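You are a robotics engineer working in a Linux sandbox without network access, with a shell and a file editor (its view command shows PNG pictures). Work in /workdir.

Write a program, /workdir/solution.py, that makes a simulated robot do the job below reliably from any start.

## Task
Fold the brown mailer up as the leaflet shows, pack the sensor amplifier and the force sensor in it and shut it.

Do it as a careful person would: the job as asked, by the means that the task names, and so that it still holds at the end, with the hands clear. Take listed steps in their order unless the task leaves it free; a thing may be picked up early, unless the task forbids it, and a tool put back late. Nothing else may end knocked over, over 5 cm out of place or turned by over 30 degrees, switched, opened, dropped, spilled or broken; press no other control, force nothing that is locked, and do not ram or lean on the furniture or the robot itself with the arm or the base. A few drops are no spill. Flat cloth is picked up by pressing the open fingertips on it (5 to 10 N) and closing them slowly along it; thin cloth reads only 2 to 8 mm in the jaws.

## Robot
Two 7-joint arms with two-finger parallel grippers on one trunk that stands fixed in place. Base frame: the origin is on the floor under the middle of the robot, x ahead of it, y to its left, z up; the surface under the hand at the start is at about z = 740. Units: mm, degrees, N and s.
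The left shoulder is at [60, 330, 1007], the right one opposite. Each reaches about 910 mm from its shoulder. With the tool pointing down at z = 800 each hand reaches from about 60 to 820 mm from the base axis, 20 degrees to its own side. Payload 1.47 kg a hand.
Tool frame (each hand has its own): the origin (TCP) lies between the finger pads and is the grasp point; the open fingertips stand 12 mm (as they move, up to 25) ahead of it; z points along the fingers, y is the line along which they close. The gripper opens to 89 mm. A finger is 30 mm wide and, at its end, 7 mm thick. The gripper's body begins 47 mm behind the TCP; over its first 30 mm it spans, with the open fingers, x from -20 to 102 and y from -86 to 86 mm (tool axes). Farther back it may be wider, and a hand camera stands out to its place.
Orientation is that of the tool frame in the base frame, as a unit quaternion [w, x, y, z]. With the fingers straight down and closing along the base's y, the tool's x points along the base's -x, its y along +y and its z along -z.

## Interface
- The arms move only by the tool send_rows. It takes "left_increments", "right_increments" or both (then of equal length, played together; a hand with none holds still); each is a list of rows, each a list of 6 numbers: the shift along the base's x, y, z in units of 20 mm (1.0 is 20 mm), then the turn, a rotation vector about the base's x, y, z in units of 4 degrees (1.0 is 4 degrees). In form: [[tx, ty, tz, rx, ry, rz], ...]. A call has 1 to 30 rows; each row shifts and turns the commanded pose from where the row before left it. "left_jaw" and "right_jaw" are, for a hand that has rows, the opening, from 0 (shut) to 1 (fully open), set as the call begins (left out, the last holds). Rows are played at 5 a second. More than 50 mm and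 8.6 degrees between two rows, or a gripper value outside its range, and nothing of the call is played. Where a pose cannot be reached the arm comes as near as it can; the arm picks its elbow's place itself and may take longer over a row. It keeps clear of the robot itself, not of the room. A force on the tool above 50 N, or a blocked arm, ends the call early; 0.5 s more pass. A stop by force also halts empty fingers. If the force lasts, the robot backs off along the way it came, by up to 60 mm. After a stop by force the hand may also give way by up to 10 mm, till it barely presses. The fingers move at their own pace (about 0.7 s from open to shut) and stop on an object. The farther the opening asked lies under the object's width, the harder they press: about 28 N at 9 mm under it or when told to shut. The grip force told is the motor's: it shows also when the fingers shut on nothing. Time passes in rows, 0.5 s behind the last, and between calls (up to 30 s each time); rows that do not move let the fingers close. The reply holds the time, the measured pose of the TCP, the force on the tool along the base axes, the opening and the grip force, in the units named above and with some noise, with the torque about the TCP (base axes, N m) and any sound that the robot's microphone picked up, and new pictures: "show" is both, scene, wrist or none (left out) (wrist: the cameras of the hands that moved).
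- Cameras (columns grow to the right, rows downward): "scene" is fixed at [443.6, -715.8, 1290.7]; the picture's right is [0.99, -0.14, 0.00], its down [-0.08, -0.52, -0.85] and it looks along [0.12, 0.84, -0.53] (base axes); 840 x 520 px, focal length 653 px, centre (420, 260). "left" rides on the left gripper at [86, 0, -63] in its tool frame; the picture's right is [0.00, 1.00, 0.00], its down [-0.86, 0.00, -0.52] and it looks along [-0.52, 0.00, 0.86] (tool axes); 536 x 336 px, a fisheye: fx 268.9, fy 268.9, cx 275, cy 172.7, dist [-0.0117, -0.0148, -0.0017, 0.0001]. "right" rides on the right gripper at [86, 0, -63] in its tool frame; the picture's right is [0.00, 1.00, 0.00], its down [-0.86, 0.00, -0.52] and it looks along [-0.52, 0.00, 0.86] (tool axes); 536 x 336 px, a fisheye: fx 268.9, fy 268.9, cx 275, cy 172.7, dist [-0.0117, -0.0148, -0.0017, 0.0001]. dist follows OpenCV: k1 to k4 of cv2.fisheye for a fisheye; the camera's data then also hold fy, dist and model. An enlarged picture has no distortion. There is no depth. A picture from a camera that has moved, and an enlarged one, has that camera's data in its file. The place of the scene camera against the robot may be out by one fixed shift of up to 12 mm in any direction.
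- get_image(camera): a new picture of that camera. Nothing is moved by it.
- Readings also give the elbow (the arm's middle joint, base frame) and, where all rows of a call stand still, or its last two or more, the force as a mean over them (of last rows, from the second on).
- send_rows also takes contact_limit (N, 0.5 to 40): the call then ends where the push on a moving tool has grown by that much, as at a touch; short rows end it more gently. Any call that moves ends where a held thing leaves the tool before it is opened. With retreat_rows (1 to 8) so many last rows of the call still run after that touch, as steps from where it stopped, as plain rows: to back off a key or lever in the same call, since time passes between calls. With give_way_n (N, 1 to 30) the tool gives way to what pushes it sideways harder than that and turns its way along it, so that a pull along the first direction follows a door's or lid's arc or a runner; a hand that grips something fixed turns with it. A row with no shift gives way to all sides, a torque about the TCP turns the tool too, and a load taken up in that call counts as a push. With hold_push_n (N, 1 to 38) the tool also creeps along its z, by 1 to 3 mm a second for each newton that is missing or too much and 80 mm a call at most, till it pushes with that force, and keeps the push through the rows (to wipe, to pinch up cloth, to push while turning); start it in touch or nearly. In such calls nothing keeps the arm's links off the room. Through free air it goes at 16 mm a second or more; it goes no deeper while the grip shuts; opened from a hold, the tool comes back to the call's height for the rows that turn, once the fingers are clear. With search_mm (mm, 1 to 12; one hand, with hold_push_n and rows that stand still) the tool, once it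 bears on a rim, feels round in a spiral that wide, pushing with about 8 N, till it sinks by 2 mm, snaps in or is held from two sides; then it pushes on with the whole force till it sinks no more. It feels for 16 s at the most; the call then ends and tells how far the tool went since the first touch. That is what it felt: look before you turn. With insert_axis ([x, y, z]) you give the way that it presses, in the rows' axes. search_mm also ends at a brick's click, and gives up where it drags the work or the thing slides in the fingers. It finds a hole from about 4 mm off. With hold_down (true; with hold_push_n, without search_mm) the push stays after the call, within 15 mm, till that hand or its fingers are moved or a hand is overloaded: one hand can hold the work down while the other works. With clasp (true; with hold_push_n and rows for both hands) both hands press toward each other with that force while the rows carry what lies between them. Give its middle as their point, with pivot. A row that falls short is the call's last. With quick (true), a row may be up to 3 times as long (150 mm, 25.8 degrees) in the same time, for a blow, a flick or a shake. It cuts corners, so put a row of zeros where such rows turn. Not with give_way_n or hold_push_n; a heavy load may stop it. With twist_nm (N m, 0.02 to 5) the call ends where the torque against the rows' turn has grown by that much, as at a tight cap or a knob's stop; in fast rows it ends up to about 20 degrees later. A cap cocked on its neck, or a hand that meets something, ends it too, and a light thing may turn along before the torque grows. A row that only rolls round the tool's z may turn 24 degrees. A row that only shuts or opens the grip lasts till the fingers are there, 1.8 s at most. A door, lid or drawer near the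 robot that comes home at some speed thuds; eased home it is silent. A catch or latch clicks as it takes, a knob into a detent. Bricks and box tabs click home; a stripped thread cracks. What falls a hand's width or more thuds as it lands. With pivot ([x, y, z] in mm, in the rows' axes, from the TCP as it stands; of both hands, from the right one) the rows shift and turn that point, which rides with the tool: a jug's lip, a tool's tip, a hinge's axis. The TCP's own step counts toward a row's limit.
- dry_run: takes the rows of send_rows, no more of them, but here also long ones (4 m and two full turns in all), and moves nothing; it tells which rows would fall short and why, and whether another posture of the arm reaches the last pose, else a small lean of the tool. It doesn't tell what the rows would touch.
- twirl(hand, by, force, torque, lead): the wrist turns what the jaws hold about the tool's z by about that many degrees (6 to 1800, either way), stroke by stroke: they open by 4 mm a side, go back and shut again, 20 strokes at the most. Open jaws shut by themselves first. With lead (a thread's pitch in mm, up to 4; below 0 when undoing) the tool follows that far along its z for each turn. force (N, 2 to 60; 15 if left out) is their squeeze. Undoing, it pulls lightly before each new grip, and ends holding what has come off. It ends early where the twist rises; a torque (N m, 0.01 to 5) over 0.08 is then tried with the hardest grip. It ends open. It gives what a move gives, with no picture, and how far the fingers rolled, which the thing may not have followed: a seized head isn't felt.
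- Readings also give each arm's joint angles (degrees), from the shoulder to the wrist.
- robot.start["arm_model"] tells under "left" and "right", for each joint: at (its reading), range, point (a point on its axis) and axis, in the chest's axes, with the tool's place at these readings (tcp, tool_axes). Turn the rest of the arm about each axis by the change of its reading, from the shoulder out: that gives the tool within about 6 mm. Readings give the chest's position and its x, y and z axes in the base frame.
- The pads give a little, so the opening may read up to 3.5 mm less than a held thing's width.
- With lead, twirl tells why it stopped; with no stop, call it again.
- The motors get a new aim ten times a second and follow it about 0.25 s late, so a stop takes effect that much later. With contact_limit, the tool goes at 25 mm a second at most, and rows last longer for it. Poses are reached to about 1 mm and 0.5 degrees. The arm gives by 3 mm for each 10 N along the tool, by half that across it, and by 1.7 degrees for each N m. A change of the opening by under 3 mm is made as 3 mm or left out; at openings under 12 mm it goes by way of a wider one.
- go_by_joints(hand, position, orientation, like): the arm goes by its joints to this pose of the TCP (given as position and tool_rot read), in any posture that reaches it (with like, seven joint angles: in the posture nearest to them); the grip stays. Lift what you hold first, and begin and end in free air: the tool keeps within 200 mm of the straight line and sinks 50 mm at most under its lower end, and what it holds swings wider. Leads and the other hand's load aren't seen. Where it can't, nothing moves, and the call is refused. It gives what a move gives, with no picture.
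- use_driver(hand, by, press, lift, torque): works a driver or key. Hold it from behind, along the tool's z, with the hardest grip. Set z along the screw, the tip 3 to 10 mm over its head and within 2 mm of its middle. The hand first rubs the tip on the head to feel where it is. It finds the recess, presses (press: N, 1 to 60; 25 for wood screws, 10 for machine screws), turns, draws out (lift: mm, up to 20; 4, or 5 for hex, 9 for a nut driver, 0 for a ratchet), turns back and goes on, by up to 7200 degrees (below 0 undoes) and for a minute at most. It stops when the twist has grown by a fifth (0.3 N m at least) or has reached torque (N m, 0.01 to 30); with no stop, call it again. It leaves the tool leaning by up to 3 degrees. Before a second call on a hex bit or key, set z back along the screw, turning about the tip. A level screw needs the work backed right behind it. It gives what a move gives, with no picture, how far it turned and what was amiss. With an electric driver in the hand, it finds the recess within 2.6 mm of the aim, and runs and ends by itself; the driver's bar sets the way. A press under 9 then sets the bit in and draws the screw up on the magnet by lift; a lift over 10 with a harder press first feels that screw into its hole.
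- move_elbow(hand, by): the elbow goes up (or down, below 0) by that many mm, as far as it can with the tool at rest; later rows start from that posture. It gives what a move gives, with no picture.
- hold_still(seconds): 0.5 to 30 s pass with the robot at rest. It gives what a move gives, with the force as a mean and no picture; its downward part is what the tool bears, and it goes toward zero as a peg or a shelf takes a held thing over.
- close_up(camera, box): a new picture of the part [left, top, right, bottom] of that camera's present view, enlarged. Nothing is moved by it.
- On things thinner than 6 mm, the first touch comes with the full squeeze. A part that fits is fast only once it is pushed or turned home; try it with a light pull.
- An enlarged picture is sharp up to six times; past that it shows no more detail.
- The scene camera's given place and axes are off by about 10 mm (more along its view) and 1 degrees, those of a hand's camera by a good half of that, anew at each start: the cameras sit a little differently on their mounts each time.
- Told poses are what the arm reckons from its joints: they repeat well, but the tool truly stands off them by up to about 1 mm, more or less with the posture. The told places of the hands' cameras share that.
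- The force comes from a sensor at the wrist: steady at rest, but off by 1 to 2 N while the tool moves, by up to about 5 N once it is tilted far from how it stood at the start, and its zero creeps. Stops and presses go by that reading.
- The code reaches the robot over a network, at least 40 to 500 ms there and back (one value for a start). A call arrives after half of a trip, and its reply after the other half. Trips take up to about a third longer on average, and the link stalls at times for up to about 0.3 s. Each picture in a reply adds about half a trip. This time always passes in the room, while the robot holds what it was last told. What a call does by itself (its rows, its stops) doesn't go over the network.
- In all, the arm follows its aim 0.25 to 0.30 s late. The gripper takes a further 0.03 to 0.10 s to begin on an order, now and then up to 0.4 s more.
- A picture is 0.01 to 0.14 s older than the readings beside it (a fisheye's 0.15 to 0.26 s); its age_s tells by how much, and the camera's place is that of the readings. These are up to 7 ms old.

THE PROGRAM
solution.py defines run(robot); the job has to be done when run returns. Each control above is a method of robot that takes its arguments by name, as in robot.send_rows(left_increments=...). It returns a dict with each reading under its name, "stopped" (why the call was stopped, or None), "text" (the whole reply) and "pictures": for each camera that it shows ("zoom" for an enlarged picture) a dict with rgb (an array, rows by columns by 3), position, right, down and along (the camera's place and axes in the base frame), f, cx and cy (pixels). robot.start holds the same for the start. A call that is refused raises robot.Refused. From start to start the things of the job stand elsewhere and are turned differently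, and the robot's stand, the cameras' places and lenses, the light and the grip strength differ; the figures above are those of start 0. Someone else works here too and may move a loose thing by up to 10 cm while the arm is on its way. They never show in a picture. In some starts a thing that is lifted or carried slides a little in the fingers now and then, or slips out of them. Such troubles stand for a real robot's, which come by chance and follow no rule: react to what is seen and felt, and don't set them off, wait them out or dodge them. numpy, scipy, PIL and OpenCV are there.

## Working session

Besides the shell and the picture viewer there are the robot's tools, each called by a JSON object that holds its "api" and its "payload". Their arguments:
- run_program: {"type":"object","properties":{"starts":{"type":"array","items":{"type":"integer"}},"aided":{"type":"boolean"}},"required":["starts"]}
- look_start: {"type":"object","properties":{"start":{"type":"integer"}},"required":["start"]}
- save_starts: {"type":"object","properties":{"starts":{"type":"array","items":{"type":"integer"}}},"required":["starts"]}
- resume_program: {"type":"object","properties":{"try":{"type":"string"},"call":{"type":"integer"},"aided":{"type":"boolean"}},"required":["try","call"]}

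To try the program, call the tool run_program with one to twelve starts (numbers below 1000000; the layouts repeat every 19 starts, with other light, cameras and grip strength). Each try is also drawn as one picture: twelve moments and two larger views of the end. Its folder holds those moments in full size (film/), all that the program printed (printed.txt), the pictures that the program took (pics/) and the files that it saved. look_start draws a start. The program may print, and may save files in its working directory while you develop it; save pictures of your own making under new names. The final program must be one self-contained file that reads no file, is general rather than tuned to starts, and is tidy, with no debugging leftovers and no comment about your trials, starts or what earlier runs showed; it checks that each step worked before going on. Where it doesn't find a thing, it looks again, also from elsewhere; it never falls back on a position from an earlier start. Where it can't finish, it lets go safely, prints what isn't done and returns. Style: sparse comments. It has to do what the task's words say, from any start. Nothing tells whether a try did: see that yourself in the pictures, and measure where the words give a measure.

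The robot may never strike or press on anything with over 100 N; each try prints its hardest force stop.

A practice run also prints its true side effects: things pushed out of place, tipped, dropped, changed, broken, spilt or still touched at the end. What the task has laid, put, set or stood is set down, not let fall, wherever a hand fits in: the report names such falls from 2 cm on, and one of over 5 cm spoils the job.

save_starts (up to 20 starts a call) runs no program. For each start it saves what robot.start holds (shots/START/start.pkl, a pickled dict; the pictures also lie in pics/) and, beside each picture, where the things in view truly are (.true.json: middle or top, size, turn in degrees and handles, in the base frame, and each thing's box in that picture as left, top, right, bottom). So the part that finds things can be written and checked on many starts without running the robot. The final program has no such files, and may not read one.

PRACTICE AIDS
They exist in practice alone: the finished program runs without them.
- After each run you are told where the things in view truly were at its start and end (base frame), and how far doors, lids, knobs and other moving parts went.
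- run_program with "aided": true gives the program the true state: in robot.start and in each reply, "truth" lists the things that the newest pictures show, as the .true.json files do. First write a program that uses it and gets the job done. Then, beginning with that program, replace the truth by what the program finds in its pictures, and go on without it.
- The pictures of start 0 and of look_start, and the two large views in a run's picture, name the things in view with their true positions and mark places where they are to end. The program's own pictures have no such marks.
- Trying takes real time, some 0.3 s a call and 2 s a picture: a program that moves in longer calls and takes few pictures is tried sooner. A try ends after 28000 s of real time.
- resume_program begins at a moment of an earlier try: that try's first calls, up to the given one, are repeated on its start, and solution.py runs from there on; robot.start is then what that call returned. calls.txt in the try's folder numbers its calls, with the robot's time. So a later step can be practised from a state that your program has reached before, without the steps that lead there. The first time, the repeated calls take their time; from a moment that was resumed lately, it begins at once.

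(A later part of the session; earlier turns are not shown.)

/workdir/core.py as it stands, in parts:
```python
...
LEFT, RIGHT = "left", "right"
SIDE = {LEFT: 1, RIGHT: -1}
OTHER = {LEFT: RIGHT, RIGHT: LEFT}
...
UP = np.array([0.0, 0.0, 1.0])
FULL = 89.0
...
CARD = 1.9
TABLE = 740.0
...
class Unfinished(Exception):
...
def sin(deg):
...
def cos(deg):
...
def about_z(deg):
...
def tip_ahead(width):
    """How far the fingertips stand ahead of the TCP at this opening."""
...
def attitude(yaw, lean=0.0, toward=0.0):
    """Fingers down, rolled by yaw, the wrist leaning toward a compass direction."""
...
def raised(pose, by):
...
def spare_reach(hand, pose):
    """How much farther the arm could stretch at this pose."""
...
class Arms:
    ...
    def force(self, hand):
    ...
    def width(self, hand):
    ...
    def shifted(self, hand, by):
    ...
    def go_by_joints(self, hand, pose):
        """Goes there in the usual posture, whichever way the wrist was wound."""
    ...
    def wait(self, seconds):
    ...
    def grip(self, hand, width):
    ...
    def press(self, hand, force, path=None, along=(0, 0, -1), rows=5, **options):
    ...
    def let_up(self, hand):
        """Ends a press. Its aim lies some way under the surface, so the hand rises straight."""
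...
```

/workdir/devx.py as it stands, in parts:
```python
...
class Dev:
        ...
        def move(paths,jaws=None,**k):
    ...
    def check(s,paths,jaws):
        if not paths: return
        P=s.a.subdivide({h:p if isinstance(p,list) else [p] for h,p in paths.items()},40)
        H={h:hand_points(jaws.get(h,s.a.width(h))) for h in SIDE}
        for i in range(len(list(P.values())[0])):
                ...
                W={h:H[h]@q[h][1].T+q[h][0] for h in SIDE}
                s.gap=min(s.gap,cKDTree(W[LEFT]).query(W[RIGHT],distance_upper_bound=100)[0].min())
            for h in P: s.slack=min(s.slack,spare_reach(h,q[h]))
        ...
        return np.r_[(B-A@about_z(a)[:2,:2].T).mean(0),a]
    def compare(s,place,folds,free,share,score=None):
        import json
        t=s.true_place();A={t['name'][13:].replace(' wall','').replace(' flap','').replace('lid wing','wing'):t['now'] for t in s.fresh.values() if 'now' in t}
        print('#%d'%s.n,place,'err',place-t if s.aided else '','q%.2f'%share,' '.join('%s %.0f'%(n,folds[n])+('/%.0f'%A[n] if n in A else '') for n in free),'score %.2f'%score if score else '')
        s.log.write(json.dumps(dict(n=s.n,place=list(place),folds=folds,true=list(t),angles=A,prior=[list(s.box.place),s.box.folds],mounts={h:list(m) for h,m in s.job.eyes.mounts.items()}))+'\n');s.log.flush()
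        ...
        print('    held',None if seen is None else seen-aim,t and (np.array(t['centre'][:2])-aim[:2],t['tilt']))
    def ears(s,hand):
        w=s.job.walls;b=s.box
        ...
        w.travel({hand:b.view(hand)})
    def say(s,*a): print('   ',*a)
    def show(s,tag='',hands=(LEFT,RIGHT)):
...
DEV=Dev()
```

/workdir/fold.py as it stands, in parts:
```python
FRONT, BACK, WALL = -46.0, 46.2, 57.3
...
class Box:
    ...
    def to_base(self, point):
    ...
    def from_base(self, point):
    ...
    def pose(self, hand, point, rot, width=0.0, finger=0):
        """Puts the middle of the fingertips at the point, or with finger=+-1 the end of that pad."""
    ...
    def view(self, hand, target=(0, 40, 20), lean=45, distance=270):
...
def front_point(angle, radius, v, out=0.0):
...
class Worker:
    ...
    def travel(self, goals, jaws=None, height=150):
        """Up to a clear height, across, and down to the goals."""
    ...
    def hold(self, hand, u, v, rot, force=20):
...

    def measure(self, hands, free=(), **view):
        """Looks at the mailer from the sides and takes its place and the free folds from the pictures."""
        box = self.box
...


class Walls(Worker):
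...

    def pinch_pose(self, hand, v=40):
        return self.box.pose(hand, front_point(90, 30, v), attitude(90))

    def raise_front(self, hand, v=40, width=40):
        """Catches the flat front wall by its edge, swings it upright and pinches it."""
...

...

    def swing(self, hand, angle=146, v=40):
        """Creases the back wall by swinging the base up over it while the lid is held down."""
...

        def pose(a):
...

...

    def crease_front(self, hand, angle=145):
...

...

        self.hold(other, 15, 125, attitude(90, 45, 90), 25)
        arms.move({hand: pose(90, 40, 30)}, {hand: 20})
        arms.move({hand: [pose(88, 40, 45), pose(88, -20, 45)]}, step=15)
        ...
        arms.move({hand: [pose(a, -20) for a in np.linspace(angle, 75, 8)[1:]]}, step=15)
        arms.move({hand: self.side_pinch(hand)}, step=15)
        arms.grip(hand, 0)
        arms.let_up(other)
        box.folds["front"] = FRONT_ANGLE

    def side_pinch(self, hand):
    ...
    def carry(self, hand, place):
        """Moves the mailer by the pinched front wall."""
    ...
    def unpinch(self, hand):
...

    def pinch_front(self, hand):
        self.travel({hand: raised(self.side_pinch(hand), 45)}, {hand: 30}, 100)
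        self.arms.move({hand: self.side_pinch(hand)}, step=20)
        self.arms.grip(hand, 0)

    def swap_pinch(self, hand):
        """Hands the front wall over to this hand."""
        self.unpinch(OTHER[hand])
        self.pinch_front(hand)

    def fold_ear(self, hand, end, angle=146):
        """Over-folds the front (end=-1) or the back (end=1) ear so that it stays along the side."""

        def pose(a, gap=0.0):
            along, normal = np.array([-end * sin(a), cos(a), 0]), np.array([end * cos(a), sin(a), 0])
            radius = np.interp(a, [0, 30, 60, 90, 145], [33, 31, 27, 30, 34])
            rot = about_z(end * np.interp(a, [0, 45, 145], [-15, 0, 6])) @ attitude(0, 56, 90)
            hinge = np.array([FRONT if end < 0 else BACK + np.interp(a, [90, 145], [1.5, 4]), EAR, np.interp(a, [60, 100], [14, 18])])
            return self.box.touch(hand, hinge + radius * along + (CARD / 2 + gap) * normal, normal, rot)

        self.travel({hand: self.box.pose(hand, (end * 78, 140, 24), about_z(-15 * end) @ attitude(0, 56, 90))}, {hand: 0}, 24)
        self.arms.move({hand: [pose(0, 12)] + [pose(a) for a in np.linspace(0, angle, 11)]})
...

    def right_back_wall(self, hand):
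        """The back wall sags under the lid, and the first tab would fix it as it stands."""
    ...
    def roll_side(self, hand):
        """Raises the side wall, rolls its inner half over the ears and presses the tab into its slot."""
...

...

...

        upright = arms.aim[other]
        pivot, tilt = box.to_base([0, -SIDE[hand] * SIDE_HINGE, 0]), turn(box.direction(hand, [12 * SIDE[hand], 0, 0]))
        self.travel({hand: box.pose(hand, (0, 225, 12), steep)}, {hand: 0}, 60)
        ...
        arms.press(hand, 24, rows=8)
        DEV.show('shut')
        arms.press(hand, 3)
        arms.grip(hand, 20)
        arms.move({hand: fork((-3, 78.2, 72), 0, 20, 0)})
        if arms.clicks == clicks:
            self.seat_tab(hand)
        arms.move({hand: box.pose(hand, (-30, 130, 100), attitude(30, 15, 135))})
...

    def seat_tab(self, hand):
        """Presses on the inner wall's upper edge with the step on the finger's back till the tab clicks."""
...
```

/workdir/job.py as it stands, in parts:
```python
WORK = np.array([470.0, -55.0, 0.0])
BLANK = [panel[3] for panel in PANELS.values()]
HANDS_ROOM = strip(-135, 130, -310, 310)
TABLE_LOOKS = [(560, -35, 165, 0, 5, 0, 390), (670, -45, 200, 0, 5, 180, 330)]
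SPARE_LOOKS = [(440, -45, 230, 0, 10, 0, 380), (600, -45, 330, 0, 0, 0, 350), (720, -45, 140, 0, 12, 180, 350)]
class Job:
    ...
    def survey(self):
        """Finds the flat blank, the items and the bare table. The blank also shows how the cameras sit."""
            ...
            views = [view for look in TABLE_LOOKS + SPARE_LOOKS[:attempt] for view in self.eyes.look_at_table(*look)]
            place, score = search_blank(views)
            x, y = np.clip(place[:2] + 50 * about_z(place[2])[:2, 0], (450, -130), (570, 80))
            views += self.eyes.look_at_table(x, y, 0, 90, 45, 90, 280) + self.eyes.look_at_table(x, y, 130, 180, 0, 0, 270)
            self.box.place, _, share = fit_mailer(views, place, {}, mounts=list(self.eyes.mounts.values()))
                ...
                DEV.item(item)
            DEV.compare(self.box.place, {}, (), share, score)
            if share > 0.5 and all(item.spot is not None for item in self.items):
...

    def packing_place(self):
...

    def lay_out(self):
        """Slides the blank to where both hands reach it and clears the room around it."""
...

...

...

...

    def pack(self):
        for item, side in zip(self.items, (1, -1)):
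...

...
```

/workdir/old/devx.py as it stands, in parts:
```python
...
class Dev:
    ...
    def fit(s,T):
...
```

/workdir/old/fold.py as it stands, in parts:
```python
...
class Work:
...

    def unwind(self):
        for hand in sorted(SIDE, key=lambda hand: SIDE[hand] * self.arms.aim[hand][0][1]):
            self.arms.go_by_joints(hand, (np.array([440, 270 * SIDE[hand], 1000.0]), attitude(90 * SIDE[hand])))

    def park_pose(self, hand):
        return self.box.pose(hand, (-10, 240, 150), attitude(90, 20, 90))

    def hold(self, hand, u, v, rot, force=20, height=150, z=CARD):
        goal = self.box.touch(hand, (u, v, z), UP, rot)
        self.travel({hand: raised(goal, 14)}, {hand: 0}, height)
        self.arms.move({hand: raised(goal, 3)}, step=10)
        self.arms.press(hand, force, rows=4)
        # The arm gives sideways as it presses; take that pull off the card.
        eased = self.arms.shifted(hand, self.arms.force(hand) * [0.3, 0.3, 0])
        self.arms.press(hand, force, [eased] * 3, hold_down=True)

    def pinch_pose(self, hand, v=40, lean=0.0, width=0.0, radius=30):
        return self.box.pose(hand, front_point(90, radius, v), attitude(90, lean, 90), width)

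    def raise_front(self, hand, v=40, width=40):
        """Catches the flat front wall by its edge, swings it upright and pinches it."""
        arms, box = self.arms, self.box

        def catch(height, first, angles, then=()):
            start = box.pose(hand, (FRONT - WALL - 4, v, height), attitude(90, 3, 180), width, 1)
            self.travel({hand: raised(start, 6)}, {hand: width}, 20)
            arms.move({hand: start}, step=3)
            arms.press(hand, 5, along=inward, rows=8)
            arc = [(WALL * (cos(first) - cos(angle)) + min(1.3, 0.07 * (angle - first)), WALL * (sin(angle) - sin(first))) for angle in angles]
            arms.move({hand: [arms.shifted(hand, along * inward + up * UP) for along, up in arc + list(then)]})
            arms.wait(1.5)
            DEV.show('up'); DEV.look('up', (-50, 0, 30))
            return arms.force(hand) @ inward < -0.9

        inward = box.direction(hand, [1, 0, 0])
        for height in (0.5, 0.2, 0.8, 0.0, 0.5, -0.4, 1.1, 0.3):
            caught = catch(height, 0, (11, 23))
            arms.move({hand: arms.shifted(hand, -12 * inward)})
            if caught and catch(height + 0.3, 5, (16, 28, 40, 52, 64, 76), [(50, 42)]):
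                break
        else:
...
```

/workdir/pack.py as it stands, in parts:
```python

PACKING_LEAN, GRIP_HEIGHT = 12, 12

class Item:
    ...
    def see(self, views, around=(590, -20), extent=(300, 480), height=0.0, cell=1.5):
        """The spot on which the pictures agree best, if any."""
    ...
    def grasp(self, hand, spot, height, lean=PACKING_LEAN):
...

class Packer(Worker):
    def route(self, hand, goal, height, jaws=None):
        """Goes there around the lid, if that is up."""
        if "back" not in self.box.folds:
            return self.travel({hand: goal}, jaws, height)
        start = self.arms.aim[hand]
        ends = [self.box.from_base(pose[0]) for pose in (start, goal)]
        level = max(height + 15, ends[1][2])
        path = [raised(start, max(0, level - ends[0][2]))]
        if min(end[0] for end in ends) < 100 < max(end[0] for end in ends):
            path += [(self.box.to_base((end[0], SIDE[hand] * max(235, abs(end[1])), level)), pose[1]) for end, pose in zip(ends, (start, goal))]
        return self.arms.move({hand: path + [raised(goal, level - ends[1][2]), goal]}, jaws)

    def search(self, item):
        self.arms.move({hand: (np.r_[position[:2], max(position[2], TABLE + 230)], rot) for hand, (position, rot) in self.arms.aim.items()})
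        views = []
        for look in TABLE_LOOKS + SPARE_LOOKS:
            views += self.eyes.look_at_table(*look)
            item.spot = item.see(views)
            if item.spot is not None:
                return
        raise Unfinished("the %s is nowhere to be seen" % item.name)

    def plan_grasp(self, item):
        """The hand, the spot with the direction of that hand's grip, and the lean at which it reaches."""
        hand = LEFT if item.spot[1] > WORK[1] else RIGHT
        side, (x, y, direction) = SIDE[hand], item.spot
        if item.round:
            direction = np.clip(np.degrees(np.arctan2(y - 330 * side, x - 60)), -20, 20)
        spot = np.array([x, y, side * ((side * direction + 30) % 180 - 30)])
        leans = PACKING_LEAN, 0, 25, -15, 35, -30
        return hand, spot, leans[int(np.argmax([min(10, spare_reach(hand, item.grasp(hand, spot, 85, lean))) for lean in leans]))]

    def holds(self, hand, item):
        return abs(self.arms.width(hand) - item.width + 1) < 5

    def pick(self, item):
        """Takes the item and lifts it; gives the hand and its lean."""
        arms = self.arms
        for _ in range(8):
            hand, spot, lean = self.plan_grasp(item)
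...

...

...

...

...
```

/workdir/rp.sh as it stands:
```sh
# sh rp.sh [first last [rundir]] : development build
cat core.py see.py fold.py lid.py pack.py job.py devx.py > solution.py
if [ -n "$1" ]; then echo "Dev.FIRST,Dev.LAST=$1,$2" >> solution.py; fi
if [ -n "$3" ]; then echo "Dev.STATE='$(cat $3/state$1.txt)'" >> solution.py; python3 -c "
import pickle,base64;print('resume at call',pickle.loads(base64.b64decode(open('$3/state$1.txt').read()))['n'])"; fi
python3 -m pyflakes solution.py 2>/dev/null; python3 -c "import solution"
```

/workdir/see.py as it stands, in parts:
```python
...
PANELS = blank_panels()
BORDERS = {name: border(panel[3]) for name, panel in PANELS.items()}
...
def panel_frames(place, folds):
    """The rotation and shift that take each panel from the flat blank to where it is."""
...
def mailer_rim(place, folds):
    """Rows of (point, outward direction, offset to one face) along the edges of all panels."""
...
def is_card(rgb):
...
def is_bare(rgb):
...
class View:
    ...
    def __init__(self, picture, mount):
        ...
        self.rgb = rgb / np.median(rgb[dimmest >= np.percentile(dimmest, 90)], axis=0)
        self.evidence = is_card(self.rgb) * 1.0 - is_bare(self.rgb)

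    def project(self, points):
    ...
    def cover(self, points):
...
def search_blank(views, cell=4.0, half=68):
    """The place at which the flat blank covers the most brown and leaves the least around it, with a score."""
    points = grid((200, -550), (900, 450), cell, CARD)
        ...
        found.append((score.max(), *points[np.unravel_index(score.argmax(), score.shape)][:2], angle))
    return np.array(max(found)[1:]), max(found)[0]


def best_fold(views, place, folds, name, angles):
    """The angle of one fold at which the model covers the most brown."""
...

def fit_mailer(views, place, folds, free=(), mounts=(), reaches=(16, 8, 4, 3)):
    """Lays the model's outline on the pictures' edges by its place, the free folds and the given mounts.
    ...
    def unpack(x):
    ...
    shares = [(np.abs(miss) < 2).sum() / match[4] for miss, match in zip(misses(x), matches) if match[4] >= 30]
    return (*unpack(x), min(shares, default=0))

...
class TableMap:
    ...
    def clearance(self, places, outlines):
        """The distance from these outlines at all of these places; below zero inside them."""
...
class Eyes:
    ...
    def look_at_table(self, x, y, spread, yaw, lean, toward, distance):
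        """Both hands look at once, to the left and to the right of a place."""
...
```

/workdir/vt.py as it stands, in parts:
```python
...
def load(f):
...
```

```bash
cd /workdir && cp -r core.py see.py fold.py lid.py pack.py job.py devx.py old/ 2>/dev/null
python3 - <<'E'
import re
s=open('see.py').read()
a=s.index('def best_fold(');b=s.index('def fit_mailer(')
s=s[:a]+'''def coverage(views, points):
    return sum((view.cover(points) * view.evidence).sum() for view in views)


def search_place(views, place, folds):
    """The place near this one at which the model covers the most brown."""
    points = mailer_rim(np.zeros(3), folds)[:, 0]
    for step in (1, 0.3):
        places = place + step * np.mgrid[-4:5, -4:5, -3:4].reshape(3, -1).T * [25, 25, 10]
        place = max(places, key=lambda one: coverage(views, points @ about_z(one[2]).T + [*one[:2], 0]))
    return place


def search_folds(views, place, folds, free):
    for name in free:
        options = [{**folds, name: folds.get(name, 0) + change} for change in sorted(range(-90, 31, 5), key=abs)]
        folds = max(options, key=lambda one: coverage(views, mailer_rim(place, one)[:, 0]))
    return folds


def fold_by_cut_edge(views, place, folds, name):
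    """Against other card a flap shows only by the flutes in its cut edge."""
    _, hinge, axis, _ = PANELS[name]
    points = BORDERS[name][0]
    points = points[np.abs(np.cross(points - [*hinge, 0], [*axis, 0])[:, 2]) > 6]

    def score(angle):
        rot, shift = panel_frames(place, {**folds, name: angle})[name]
        edge = points @ rot.T + shift
        edge = edge[None, edge[:, 2] >= min(TABLE + 35, np.median(edge[:, 2]))]
        return sum(cv2.remap(view.roughness, view.project(edge).astype(np.float32), None, cv2.INTER_LINEAR).mean() for view in views)

    return max(range(0, 121, 2), key=score)


'''+s[b:]
s=s.replace('''        self.evidence = is_card(self.rgb) * 1.0 - is_bare(self.rgb)
''','''        card, grey = is_card(self.rgb).astype(np.uint8), np.log(self.rgb.mean(-1) + 0.05)
        self.evidence = card * 1.0 - is_bare(self.rgb)
        detail = np.abs(cv2.GaussianBlur(grey, None, 0.6) - cv2.GaussianBlur(grey, None, 1.6))
        self.roughness = cv2.blur(detail * cv2.morphologyEx(card, cv2.MORPH_CLOSE, np.ones((5, 5))), (3, 3))
''')
s=s.replace('''    return (*unpack(x), min(shares, default=0))''','''    return (*unpack(x), min(shares, default=0))''')
open('see.py','w').write(s)

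s=open('fold.py').read()
a=s.index('    def measure(self');b=s.index('    def pinch_pose(')
s=s[:a]+'''    def locate(self, views, free=()):
        """Takes the mailer's place and its free folds from the pictures, if the model fits them."""
        box, ears = self.box, [name for name in free if name.endswith("ear")]
        free = [name for name in free if name not in ears]
        fits = [fit_mailer(views, box.place, box.folds, free, reaches=(12, 6, 3, 3))]
        if fits[0][2] < 0.72:
            fits.append(fit_mailer(views, search_place(views, box.place, box.folds), box.folds, free))
            fits.append(fit_mailer(views, box.place, search_folds(views, box.place, box.folds, free), free))
        place, folds, share = max(fits, key=lambda fit: fit[2])
        folds.update({name: fold_by_cut_edge(views, place, folds, name) for name in ears})
        DEV.compare(place, folds, free + ears, share, views)
        if share > 0.5:
            box.place, box.folds = place, folds
        return share > 0.5

    def measure(self, hands, free=(), **view):
        """Looks at the mailer from the sides."""
        for shift in ((0, 0, 0), (-25, 0, 40), (0, 0, 90)):
            poses = {hand: self.box.view(hand, **view) for hand in hands}
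            self.travel({hand: (position + shift, rot) for hand, (position, rot) in poses.items()}, {hand: 0 for hand in hands}, 120)
            views = self.eyes.look(hands)
            if self.locate(views, free):
                return views
        raise Unfinished("the mailer is not as it should be")

    def fold_until(self, name, least, fold, hands, free=(), **view):
        """Folds again until the pictures show that the panel stays at this angle or beyond."""
        for _ in range(3):
            fold()
            self.measure(hands, (name, *free), **view)
            if self.box.folds[name] >= least:
                return
        raise Unfinished("the %s panel would not stay folded" % name)

    def has_card(self, hand):
        return 0.8 < self.arms.width(hand) < 4


class Walls(Worker):
    def drag(self, place):
        """Slides the flat blank with the open fingers.

        It follows about half of the stroke, and it turns only while it slides; hence the small circles.
        """
        arms, box = self.arms, self.box
        hand = LEFT if box.place[1] > -20 else RIGHT
        miss = place - box.place
        stroke = np.r_[miss[:2], 0] * min(1.8, 160 / np.linalg.norm(miss[:2]))
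        twist = np.clip(2.2 * miss[2], -70, 70)
        start = box.to_base((0, 0, CARD + tip_ahead(80))) - stroke / 4
        circle = min(10, abs(twist) / 4)
        path = [(start + t * stroke + circle * np.array([cos(720 * t) - 1, sin(720 * t), 0]), attitude(45 * SIDE[hand] + (t - 0.5) * twist))
                for t in np.linspace(0, 1, 25)]
        self.travel({OTHER[hand]: (np.array([430, 330 * SIDE[OTHER[hand]], 950.0]), attitude(0))})
        self.travel({hand: raised(path[0], 15)}, {hand: 80})
        arms.move({hand: raised(path[0], 3)}, step=10)
        arms.press(hand, 6, rows=4)
        arms.press(hand, 6, [raised(pose, arms.aim[hand][0][2] - start[2]) for pose in path])
        arms.let_up(hand)
        arms.move({hand: raised(arms.aim[hand], 120)})

'''+s[b:]
a=s.index('    def raise_front(');b=s.index('    def swing(')
s=s[:a]+'''    def catch_front(self, hand, height, first, angles, then=(), v=40, width=40):
        """Presses one pad on the front wall's edge and takes it along an arc; tells whether it still bears on it."""
        arms, inward = self.arms, self.box.direction(hand, [1, 0, 0])
        start = self.box.pose(hand, (FRONT - WALL - 4, v, height), attitude(90, 3, 180), width, 1)
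        self.travel({hand: raised(start, 6)}, {hand: width}, 20)
        arms.move({hand: start}, step=3)
        arms.press(hand, 5, along=inward, rows=8)
        arc = [(WALL * (cos(first) - cos(angle)) + min(1.3, 0.07 * (angle - first)), WALL * (sin(angle) - sin(first))) for angle in angles]
        arms.move({hand: [arms.shifted(hand, along * inward + up * UP) for along, up in arc + list(then)]})
        arms.wait(1.5)
        DEV.show('up')
        return arms.force(hand) @ inward < -0.9

    def raise_front(self, hand):
        """Swings the front wall of the flat blank upright and pinches it; tells whether that worked."""
        arms, box, other = self.arms, self.box, OTHER[hand]
        expected = box.place
        self.travel({other: box.view(other, (-20, 90, 0)), hand: box.view(hand, (-50, 40, 0))})
        self.hold(other, 25, -25, attitude(180, 35, 30), 28)
        held = self.locate(self.eyes.look([hand])) and np.abs(box.place - expected).max() < 10
        for height in (0.5, 0.2, 0.8, 0.0, 0.5, -0.4, 1.1, 0.3) if held else ():
            # A small first lift sets the crease, so that the edge stays off the table for the full swing.
            caught = self.catch_front(hand, height, 0, (11, 23))
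            arms.move({hand: arms.shifted(hand, box.direction(hand, [-12, 0, 0]))})
            if caught:
                self.catch_front(hand, height + 0.3, 5, (16, 28, 40, 52, 64, 76), [(50, 42)])
                arms.move({hand: box.pose(hand, front_point(85, 32, 40, 1), attitude(90), 26, 1)}, {hand: 26})
                arms.move({hand: self.pinch_pose(hand)}, {hand: 14})
                arms.grip(hand, 0)
                DEV.show('pinch', [hand])
                if self.has_card(hand):
                    box.folds["front"] = 90
                    break
                arms.move({hand: raised(arms.aim[hand], 40)})
                arms.move({hand: arms.shifted(hand, box.direction(hand, [-45, 0, 0]))})
        arms.let_up(other)
        arms.move({other: [box.pose(other, (40, 90, 50), attitude(180, 30, 60)), box.view(other)]})
        return self.has_card(hand)

'''+s[b:]
s=s.replace('''        self.hold(other, 15, 125, attitude(90, 45, 90), 25)
        arms.move({hand: pose(90, 40, 30)}, {hand: 20})''','''        self.hold(other, 15, 125, attitude(90, 45, 90), 25)
        arms.move({hand: pose(90, 40, 30)}, {hand: 20})''')
s=s.replace('''        arms.move({hand: self.side_pinch(hand)}, step=15)
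        arms.grip(hand, 0)
        arms.let_up(other)
''','''        arms.move({hand: self.side_pinch(hand)}, {hand: 30}, step=15)
        arms.let_up(other)
''')
a=s.index('    def pinch_front(');b=s.index('    def fold_ear(')
s=s[:a]+'''    def pinch_front(self, hand):
        """Makes sure that this hand holds the creased front wall, and the other one doesn't."""
        arms = self.arms
        if self.has_card(OTHER[hand]):
            self.unpinch(OTHER[hand])
        for attempt in range(4):
            if self.has_card(hand):
                return
            if attempt:
                self.unpinch(hand)
                self.measure([hand], ("front", "back", "lid"))
            if np.linalg.norm(arms.aim[hand][0] - self.side_pinch(hand)[0]) > 8:
                self.travel({hand: raised(self.side_pinch(hand), 45)}, {hand: 30}, 100)
                arms.move({hand: self.side_pinch(hand)}, step=20)
            arms.grip(hand, 0)
        if not self.has_card(hand):
            raise Unfinished("the front wall could not be gripped")

'''+s[b:]
s=s.replace('''        self.travel({hand: self.box.pose(hand, (end * 78, 140, 24)''','''        self.pinch_front(OTHER[hand])
        self.travel({hand: self.box.pose(hand, (end * 78, 140, 24)''')
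s=s.replace('''        upright = arms.aim[other]
''','''        self.pinch_front(other)
        upright = arms.aim[other]
''')
s=s.replace('''        if arms.clicks == clicks:
            self.seat_tab(hand)''','''        if rolled and arms.clicks == clicks:
            self.seat_tab(hand)''').replace('''        DEV.show('shut')
''','''        DEV.show('shut')
        rolled = 2.2 * CARD < arms.width(hand) < 6 * CARD
''')
open('fold.py','w').write(s)

s=open('pack.py').read()
a=s.index('class Packer(');
s=s[:a].replace('PACKING_LEAN, GRIP_HEIGHT = 12, 12','PACKING_LEAN, GRIP_HEIGHT = 16, 12')+'''class Packer(Worker):
    def route(self, hand, goal, height, jaws=None):
        """Goes there at this height of the TCP, and around the lid if that is up."""
        start, side, legs = self.arms.aim[hand], SIDE[hand], []
        if "back" not in self.box.folds or np.linalg.norm(goal[0][:2] - start[0][:2]) < 40:
            return self.travel({hand: goal}, jaws, height)
        for position, rot in (start, goal):
            u, v, z = self.box.from_base(position)
            z = max(z, height)
            spots = [(u, v, z), (u, side * max(250, side * v), z)]
            if abs(v) < 130 and u < BACK:
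                spots[1:] = (-18, v, z), (-18, 135 * side, z), (-18, 150 * side, height), (-18, 250 * side, height)
            legs.append([(self.box.to_base(spot), rot) for spot in spots])
        return self.arms.move({hand: legs[0] + legs[1][::-1] + [goal]}, jaws)

    def stand_by(self, hand):
        """Takes the idle hand out of the way, to where it sees the mailer once that stands."""
        goal = self.box.view(hand, (-15, 50, 20)) if "back" in self.box.folds else (np.array([430, WORK[1] + 330 * SIDE[hand], TABLE + 170]), attitude(0))
        self.route(hand, goal, 130, {hand: 0})

    def search(self, item):
        self.arms.move({hand: (np.r_[position[:2], max(position[2], TABLE + 240)], rot) for hand, (position, rot) in self.arms.aim.items()})
        views = []
        for look in TABLE_LOOKS + SPARE_LOOKS:
            views += self.eyes.look_at_table(*look)
            item.spot = item.see(views)
            DEV.item(item)
            if item.spot is not None:
                return
        raise Unfinished("the %s is nowhere to be seen" % item.name)

    def plan_grasp(self, item):
        """The hand, the spot with the direction of that hand's grip, and the lean at which it reaches."""
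        hand = LEFT if item.spot[1] > WORK[1] else RIGHT
        side, (x, y, direction) = SIDE[hand], item.spot
        if item.round:
            direction = np.clip(np.degrees(np.arctan2(y - 330 * side, x - 60)), -20, 20)
        spot = np.array([x, y, side * ((side * direction + 30) % 180 - 30)])
        leans = PACKING_LEAN, 0, 28, -15, 38, -30
        return hand, spot, leans[int(np.argmax([min(10, spare_reach(hand, item.grasp(hand, spot, 85, lean))) for lean in leans]))]

    def holds(self, hand, item):
        return abs(self.arms.width(hand) - item.width + 1) < 5

    def pick(self, item):
        """Takes the item and lifts it; gives the hand and its lean."""
        arms = self.arms
        for _ in range(8):
            hand, spot, lean = self.plan_grasp(item)
            self.stand_by(OTHER[hand])
            self.route(hand, item.grasp(hand, spot, 85, lean), 110, {hand: item.width + 30})
            item.spot = item.see(self.eyes.look([hand]), spot, (150, 150), cell=0.8)
            DEV.item(item)
            if item.spot is None:
                self.search(item)
                continue
            same_hand, now, _ = self.plan_grasp(item)
            if same_hand != hand or np.abs(now - spot).max() > 12:
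                continue
            arms.move({hand: item.grasp(hand, now, 32, lean)}, step=25)
            if arms.move({hand: item.grasp(hand, now, GRIP_HEIGHT, lean)}, step=5, contact_limit=6):
                arms.grip(hand, 0)
                if self.holds(hand, item):
                    arms.move({hand: item.grasp(hand, now, CARRY_HEIGHT, lean)}, step=15)
                if self.holds(hand, item):
                    return hand, lean
            arms.grip(hand, FULL)
            arms.move({hand: item.grasp(hand, now, 85, lean)})
        raise Unfinished("the %s could not be picked up" % item.name)

    def set_down(self, item, hand, lean, goal, floor, height, opening):
        """Carries the held item over the goal and lowers it there; tells whether it is out of the hand."""
        arms, aim = self.arms, np.array(goal, float)
        self.route(hand, item.grasp(hand, goal, height, lean), CARRY_HEIGHT + 20)
        if self.holds(hand, item):
            seen = item.see(self.eyes.look([hand]), aim, (70, 70), height - GRIP_HEIGHT, 0.8)
            DEV.held(item, seen, aim)
            if seen is not None:
                along = about_z(goal[2])[:2, 0]
                aim[:2] += along * ((goal[:2] - seen[:2]) @ along)
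            arms.move({hand: item.grasp(hand, aim, height, lean)})
            arms.move({hand: item.grasp(hand, aim, floor + GRIP_HEIGHT - 5, lean)}, step=5, contact_limit=4)
            DEV.show('set', [hand])
        if self.holds(hand, item) and arms.pose(hand)[0][2] > item.grasp(hand, aim, floor + GRIP_HEIGHT + 12, lean)[0][2]:
            arms.move({hand: item.grasp(hand, aim, height, lean)}, step=20)
            return False
        arms.grip(hand, item.width + opening)
        arms.move({hand: (np.r_[arms.aim[hand][0][:2], TABLE + 110], arms.aim[hand][1])}, step=20)
        item.spot = np.array(goal, float)
        return True

    def park(self, item, table, allowed, unwanted):
        """Moves the item to the nearest bare place that is allowed, and if possible not unwanted."""
        own = np.linalg.norm(table.points[..., :2] - item.spot[:2], axis=2)
        bare = table.CELL * ndimage.distance_transform_edt(table.bare | (own < item.radius + 8))
        fits = allowed & (bare > item.radius + 10)
        cost = own + table.points[..., 0] + 1000 * unwanted - 3 * np.minimum(bare, item.radius + 30)
        spots = [np.r_[point[:2], 0] for point in table.points[fits][np.argsort(cost[fits])]]
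        hand, _, lean = self.plan_grasp(item)
        spot = next((spot for spot in spots if min(spare_reach(hand, item.grasp(hand, spot, 85, angle)) for angle in (lean, PACKING_LEAN)) > 20), None)
        if spot is None:
            raise Unfinished("there is no room for the %s" % item.name)
        DEV.say('park', item.name, item.spot, spot)
        if not self.set_down(item, *self.pick(item), spot, 0, CARRY_HEIGHT, 20):
            raise Unfinished("the %s could not be set aside" % item.name)

    def is_packed(self, item, views):
        spot = item.see(views, self.box.place, (90, 110), CARD, 0.8)
        if spot is not None:
            item.spot = spot
            u, v, _ = self.box.from_base([*spot[:2], 0])
            DEV.say('packed?', item.name, np.array([u, v, spot[2]]))
            return abs(u) < 25 and abs(v) < 56
        return False

    def pack(self, item, side):
        box = self.box
        for _ in range(4):
            hand, lean = self.pick(item)
            for _ in range(3):
                self.measure([OTHER[hand]], ("lid",), target=(-15, 50, 20))
                if self.set_down(item, hand, lean, np.r_[box.to_base((3, 28.5 * side, 0))[:2], box.place[2]], CARD, 88, 5):
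                    break
            else:
                break
            self.stand_by(hand)
            if self.is_packed(item, self.measure([hand], ("lid",), target=(-20, 0, 0), lean=35)):
                return
            self.search(item)
        raise Unfinished("the %s would not go in" % item.name)
'''
s=s.replace('PACKING_LEAN, GRIP_HEIGHT = 16, 12','PACKING_LEAN, GRIP_HEIGHT, CARRY_HEIGHT = 16, 12, 42')
open('pack.py','w').write(s)

s=open('job.py').read()
s=s.replace("self.eyes.look_at_table(x, y, 130, 180, 0, 0, 270)","self.eyes.look_at_table(x, y, 140, 180, 0, 0, 170)")
s=s.replace("DEV.compare(self.box.place, {}, (), share, score)","DEV.compare(self.box.place, {}, (), share, views)").replace("place, score = search_blank(views)","place = search_blank(views)")
a=s.index('    def lay_out(');b=s.index('    def pack(self)')
s=s[:a]+'''    def unwind(self):
        for hand in sorted(SIDE, key=lambda hand: -SIDE[hand] * self.arms.aim[hand][0][1]):
            self.arms.go_by_joints(hand, (np.array([440, 270 * SIDE[hand], 1000.0]), attitude(90 * SIDE[hand])))

    def lay_out(self):
        """Slides the blank to where both hands reach it and clears the room around it."""
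        for _ in range(10):
            self.unwind()
            self.survey()
            self.walls.travel({hand: raised(self.arms.aim[hand], 100) for hand in SIDE})
            table, place = self.table, self.box.place
            in_place = np.all(np.abs(place - WORK) < (22, 22, 10))
            room = table.clearance([place if in_place else WORK, WORK, self.packing_place()], BLANK + [HANDS_ROOM])
            path = room if in_place else table.clearance(np.linspace(place, WORK, 12), BLANK)
            blank = table.clearance([place], BLANK)

            def hinders(item):
                cell = table.cell(item.spot)
                if in_place:
                    return room[cell] < item.room or self.packer.plan_grasp(item)[2] != PACKING_LEAN
                rides_along = blank[cell] < -8 and np.linalg.norm(item.spot[:2] - place[:2]) > 110 + item.radius
                return path[cell] < item.room and not rides_along

            in_way = list(filter(hinders, self.items))
            for item in in_way:
                apart = [np.linalg.norm(table.points[..., :2] - other.spot[:2], axis=2) > 120 for other in self.items if other is not item]
                self.packer.park(item, table, (path > item.room + 6) & apart[0], room < item.room + 6)
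            if in_way:
                self.walls.travel({hand: raised(self.arms.aim[hand], 100) for hand in SIDE})
            elif in_place:
                return self.unwind()
            else:
                self.walls.drag(WORK)
        raise Unfinished("the blank could not be brought within reach")

    def raise_walls(self):
        walls = self.walls
        for _ in range(3):
            if walls.raise_front(RIGHT):
                break
            walls.travel({hand: raised(self.arms.aim[hand], 100) for hand in SIDE})
            self.lay_out()
        else:
            raise Unfinished("the front wall would not come up")
        walls.carry(RIGHT, WORK)
        walls.measure([LEFT], ("front",))
        walls.fold_until("back", 64, lambda: walls.swing(RIGHT), [LEFT], ("lid",))
        walls.fold_until("front", 76, lambda: walls.crease_front(RIGHT), [LEFT], ("back", "lid"))
        walls.pinch_front(RIGHT)
        walls.carry(RIGHT, self.packing_place())

    def fold_ears(self):
        walls = self.walls
        for hand in (LEFT, RIGHT):
            walls.pinch_front(OTHER[hand])
            walls.measure([hand], ("back", "lid"))
            walls.fold_until(hand + " back ear", 68, lambda: walls.fold_ear(hand, 1), [hand], ("back", "lid"))
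            walls.fold_until(hand + " front ear", 68, lambda: walls.fold_ear(hand, -1), [hand], ("back", "lid"))

    def roll_sides(self):
        walls = self.walls
        walls.fold_until("back", 79, lambda: walls.right_back_wall(RIGHT), [RIGHT], ("lid",))
        for hand in (RIGHT, LEFT):
            walls.pinch_front(OTHER[hand])
            walls.measure([hand], ("back", "lid"))
            walls.fold_until(hand + " outer", 82, lambda: walls.roll_side(hand), [hand], ("back", "lid"))
        walls.unpinch(RIGHT)

'''+s[b:]
open('job.py','w').write(s)
s=open('see.py').read()
s=s.replace("return np.array(max(found)[1:]), max(found)[0]","return np.array(max(found)[1:])").replace("leaves the least around it, with a score.","leaves the least around it.")
open('see.py','w').write(s)
s=open('devx.py').read()
s=s.replace("def compare(s,place,folds,free,share,score=None):","def compare(s,place,folds,free,share,views=None):").replace(",'score %.2f'%score if score else '')",")")
a=s.index('    def ears(');b=s.index('    def say(')
s=s[:a]+s[b:]
s=s.replace("s.gap=min(s.gap,cKDTree(W[LEFT]).query(W[RIGHT],distance_upper_bound=100)[0].min())","s.gap=min(s.gap,cKDTree(W[LEFT]).query(W[RIGHT],distance_upper_bound=100)[0].min()+s.n*1e-6)\n                if s.gap<12 and getattr(s,'warned',0)!=s.n and abs(s.gap-cKDTree(W[LEFT]).query(W[RIGHT])[0].min())<.01: s.warned=s.n;print('  gap #%d row %d %.0f'%(s.n+1,i,s.gap),list(P))")
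open('devx.py','w').write(s)
E
sh rp.sh 0 0; sed -n '/def unwind/,/^$/p' old/job.py; grep -n "sorted(SIDE" old/job.py
```

```text
40:        for hand in sorted(SIDE, key=lambda hand: SIDE[hand] * self.arms.aim[hand][0][1]):
```

```bash
cd /workdir && sed -i 's/key=lambda hand: -SIDE\[hand\] \* self/key=lambda hand: SIDE[hand] * self/' job.py && sed -i 's/(np.array(\[430, 330 \* SIDE\[OTHER\[hand\]\], 950.0\]), attitude(0))/(np.array([430, 330 * SIDE[OTHER[hand]], 950.0]), attitude(90 * SIDE[OTHER[hand]]))/' fold.py && sh rp.sh 0 1; python3 - <<'E'
import json,glob,numpy as np
for s in range(19):
    T={}
    for f in glob.glob('/workdir/shots/%d/**/*.true.json'%s,recursive=True):
        j=json.load(open(f))
        for t in (j if isinstance(j,list) else j.get('things',[])): T[t['name']]=t
    g=lambda n:(T[n]['centre'][:2],T[n]['yaw']) if n in T else None
    m=g('brown mailer');b=g('red bridge')
    print(s,'box',m and (m[0],(m[1]+180)%180-90),'amp',g('sensor amplifier'),'sen',g('force sensor') and g('force sensor')[0],'edges',b and (b[0][0]-178,b[0][1]-690))
E
```

```text
0 box ([522.0, -78.0], 19.0) amp ([643.0, 229.0], -108.0) sen [613.0, -271.0] edges (350.0, -360.0)
1 box ([486.0, -100.0], 2.0) amp ([630.0, 66.0], -7.0) sen [676.0, -336.0] edges (300.0, -410.0)
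2 box ([588.0, -48.0], -38.0) amp ([712.0, 263.0], 139.0) sen [705.0, -188.0] edges (450.0, -260.0)
3 box ([510.0, 39.0], -39.0) amp ([723.0, 140.0], -111.0) sen [726.0, -203.0] edges (350.0, -310.0)
4 box ([490.0, -86.0], -40.0) amp ([556.0, 241.0], 156.0) sen [544.0, -281.0] edges (350.0, -310.0)
5 box ([491.0, 18.0], 23.0) amp ([680.0, 228.0], 6.0) sen [592.0, -187.0] edges None
6 box ([475.0, -67.0], -20.0) amp ([566.0, 207.0], 20.0) sen [739.0, -210.0] edges (350.0, -310.0)
7 box ([449.0, -135.0], -32.0) amp ([647.0, 141.0], -178.0) sen [663.0, -288.0] edges (300.0, -360.0)
8 box ([438.0, -110.0], 21.0) amp ([503.0, 167.0], -162.0) sen [617.0, -254.0] edges None
9 box ([535.0, -211.0], -15.0) amp ([718.0, 46.0], 23.0) sen [734.0, -313.0] edges (350.0, -410.0)
10 box ([543.0, -39.0], -27.0) amp ([687.0, 157.0], 40.0) sen [677.0, -195.0] edges (350.0, -310.0)
11 box ([491.0, -58.0], -1.0) amp ([613.0, 186.0], 150.0) sen [622.0, -273.0] edges (350.0, -310.0)
12 box ([432.0, -19.0], 13.0) amp ([646.0, 254.0], 34.0) sen [668.0, -140.0] edges None
13 box ([543.0, -50.0], 35.0) amp ([538.0, 203.0], -30.0) sen [700.0, -214.0] edges None
14 box ([519.0, 22.0], -25.0) amp ([659.0, 177.0], -135.0) sen [761.0, -186.0] edges (400.0, -310.0)
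15 box ([475.0, 71.0], -22.0) amp ([699.0, 256.0], -108.0) sen [594.0, -208.0] edges None
16 box ([488.0, -111.0], -21.0) amp ([635.0, 189.0], -123.0) sen [664.0, -219.0] edges (350.0, -310.0)
17 box ([517.0, 63.0], -6.0) amp ([739.0, 337.0], -39.0) sen [666.0, -116.0] edges None
18 box ([481.0, -159.0], 35.0) amp ([522.0, 115.0], 167.0) sen [650.0, -327.0] edges (300.0, -410.0)
```

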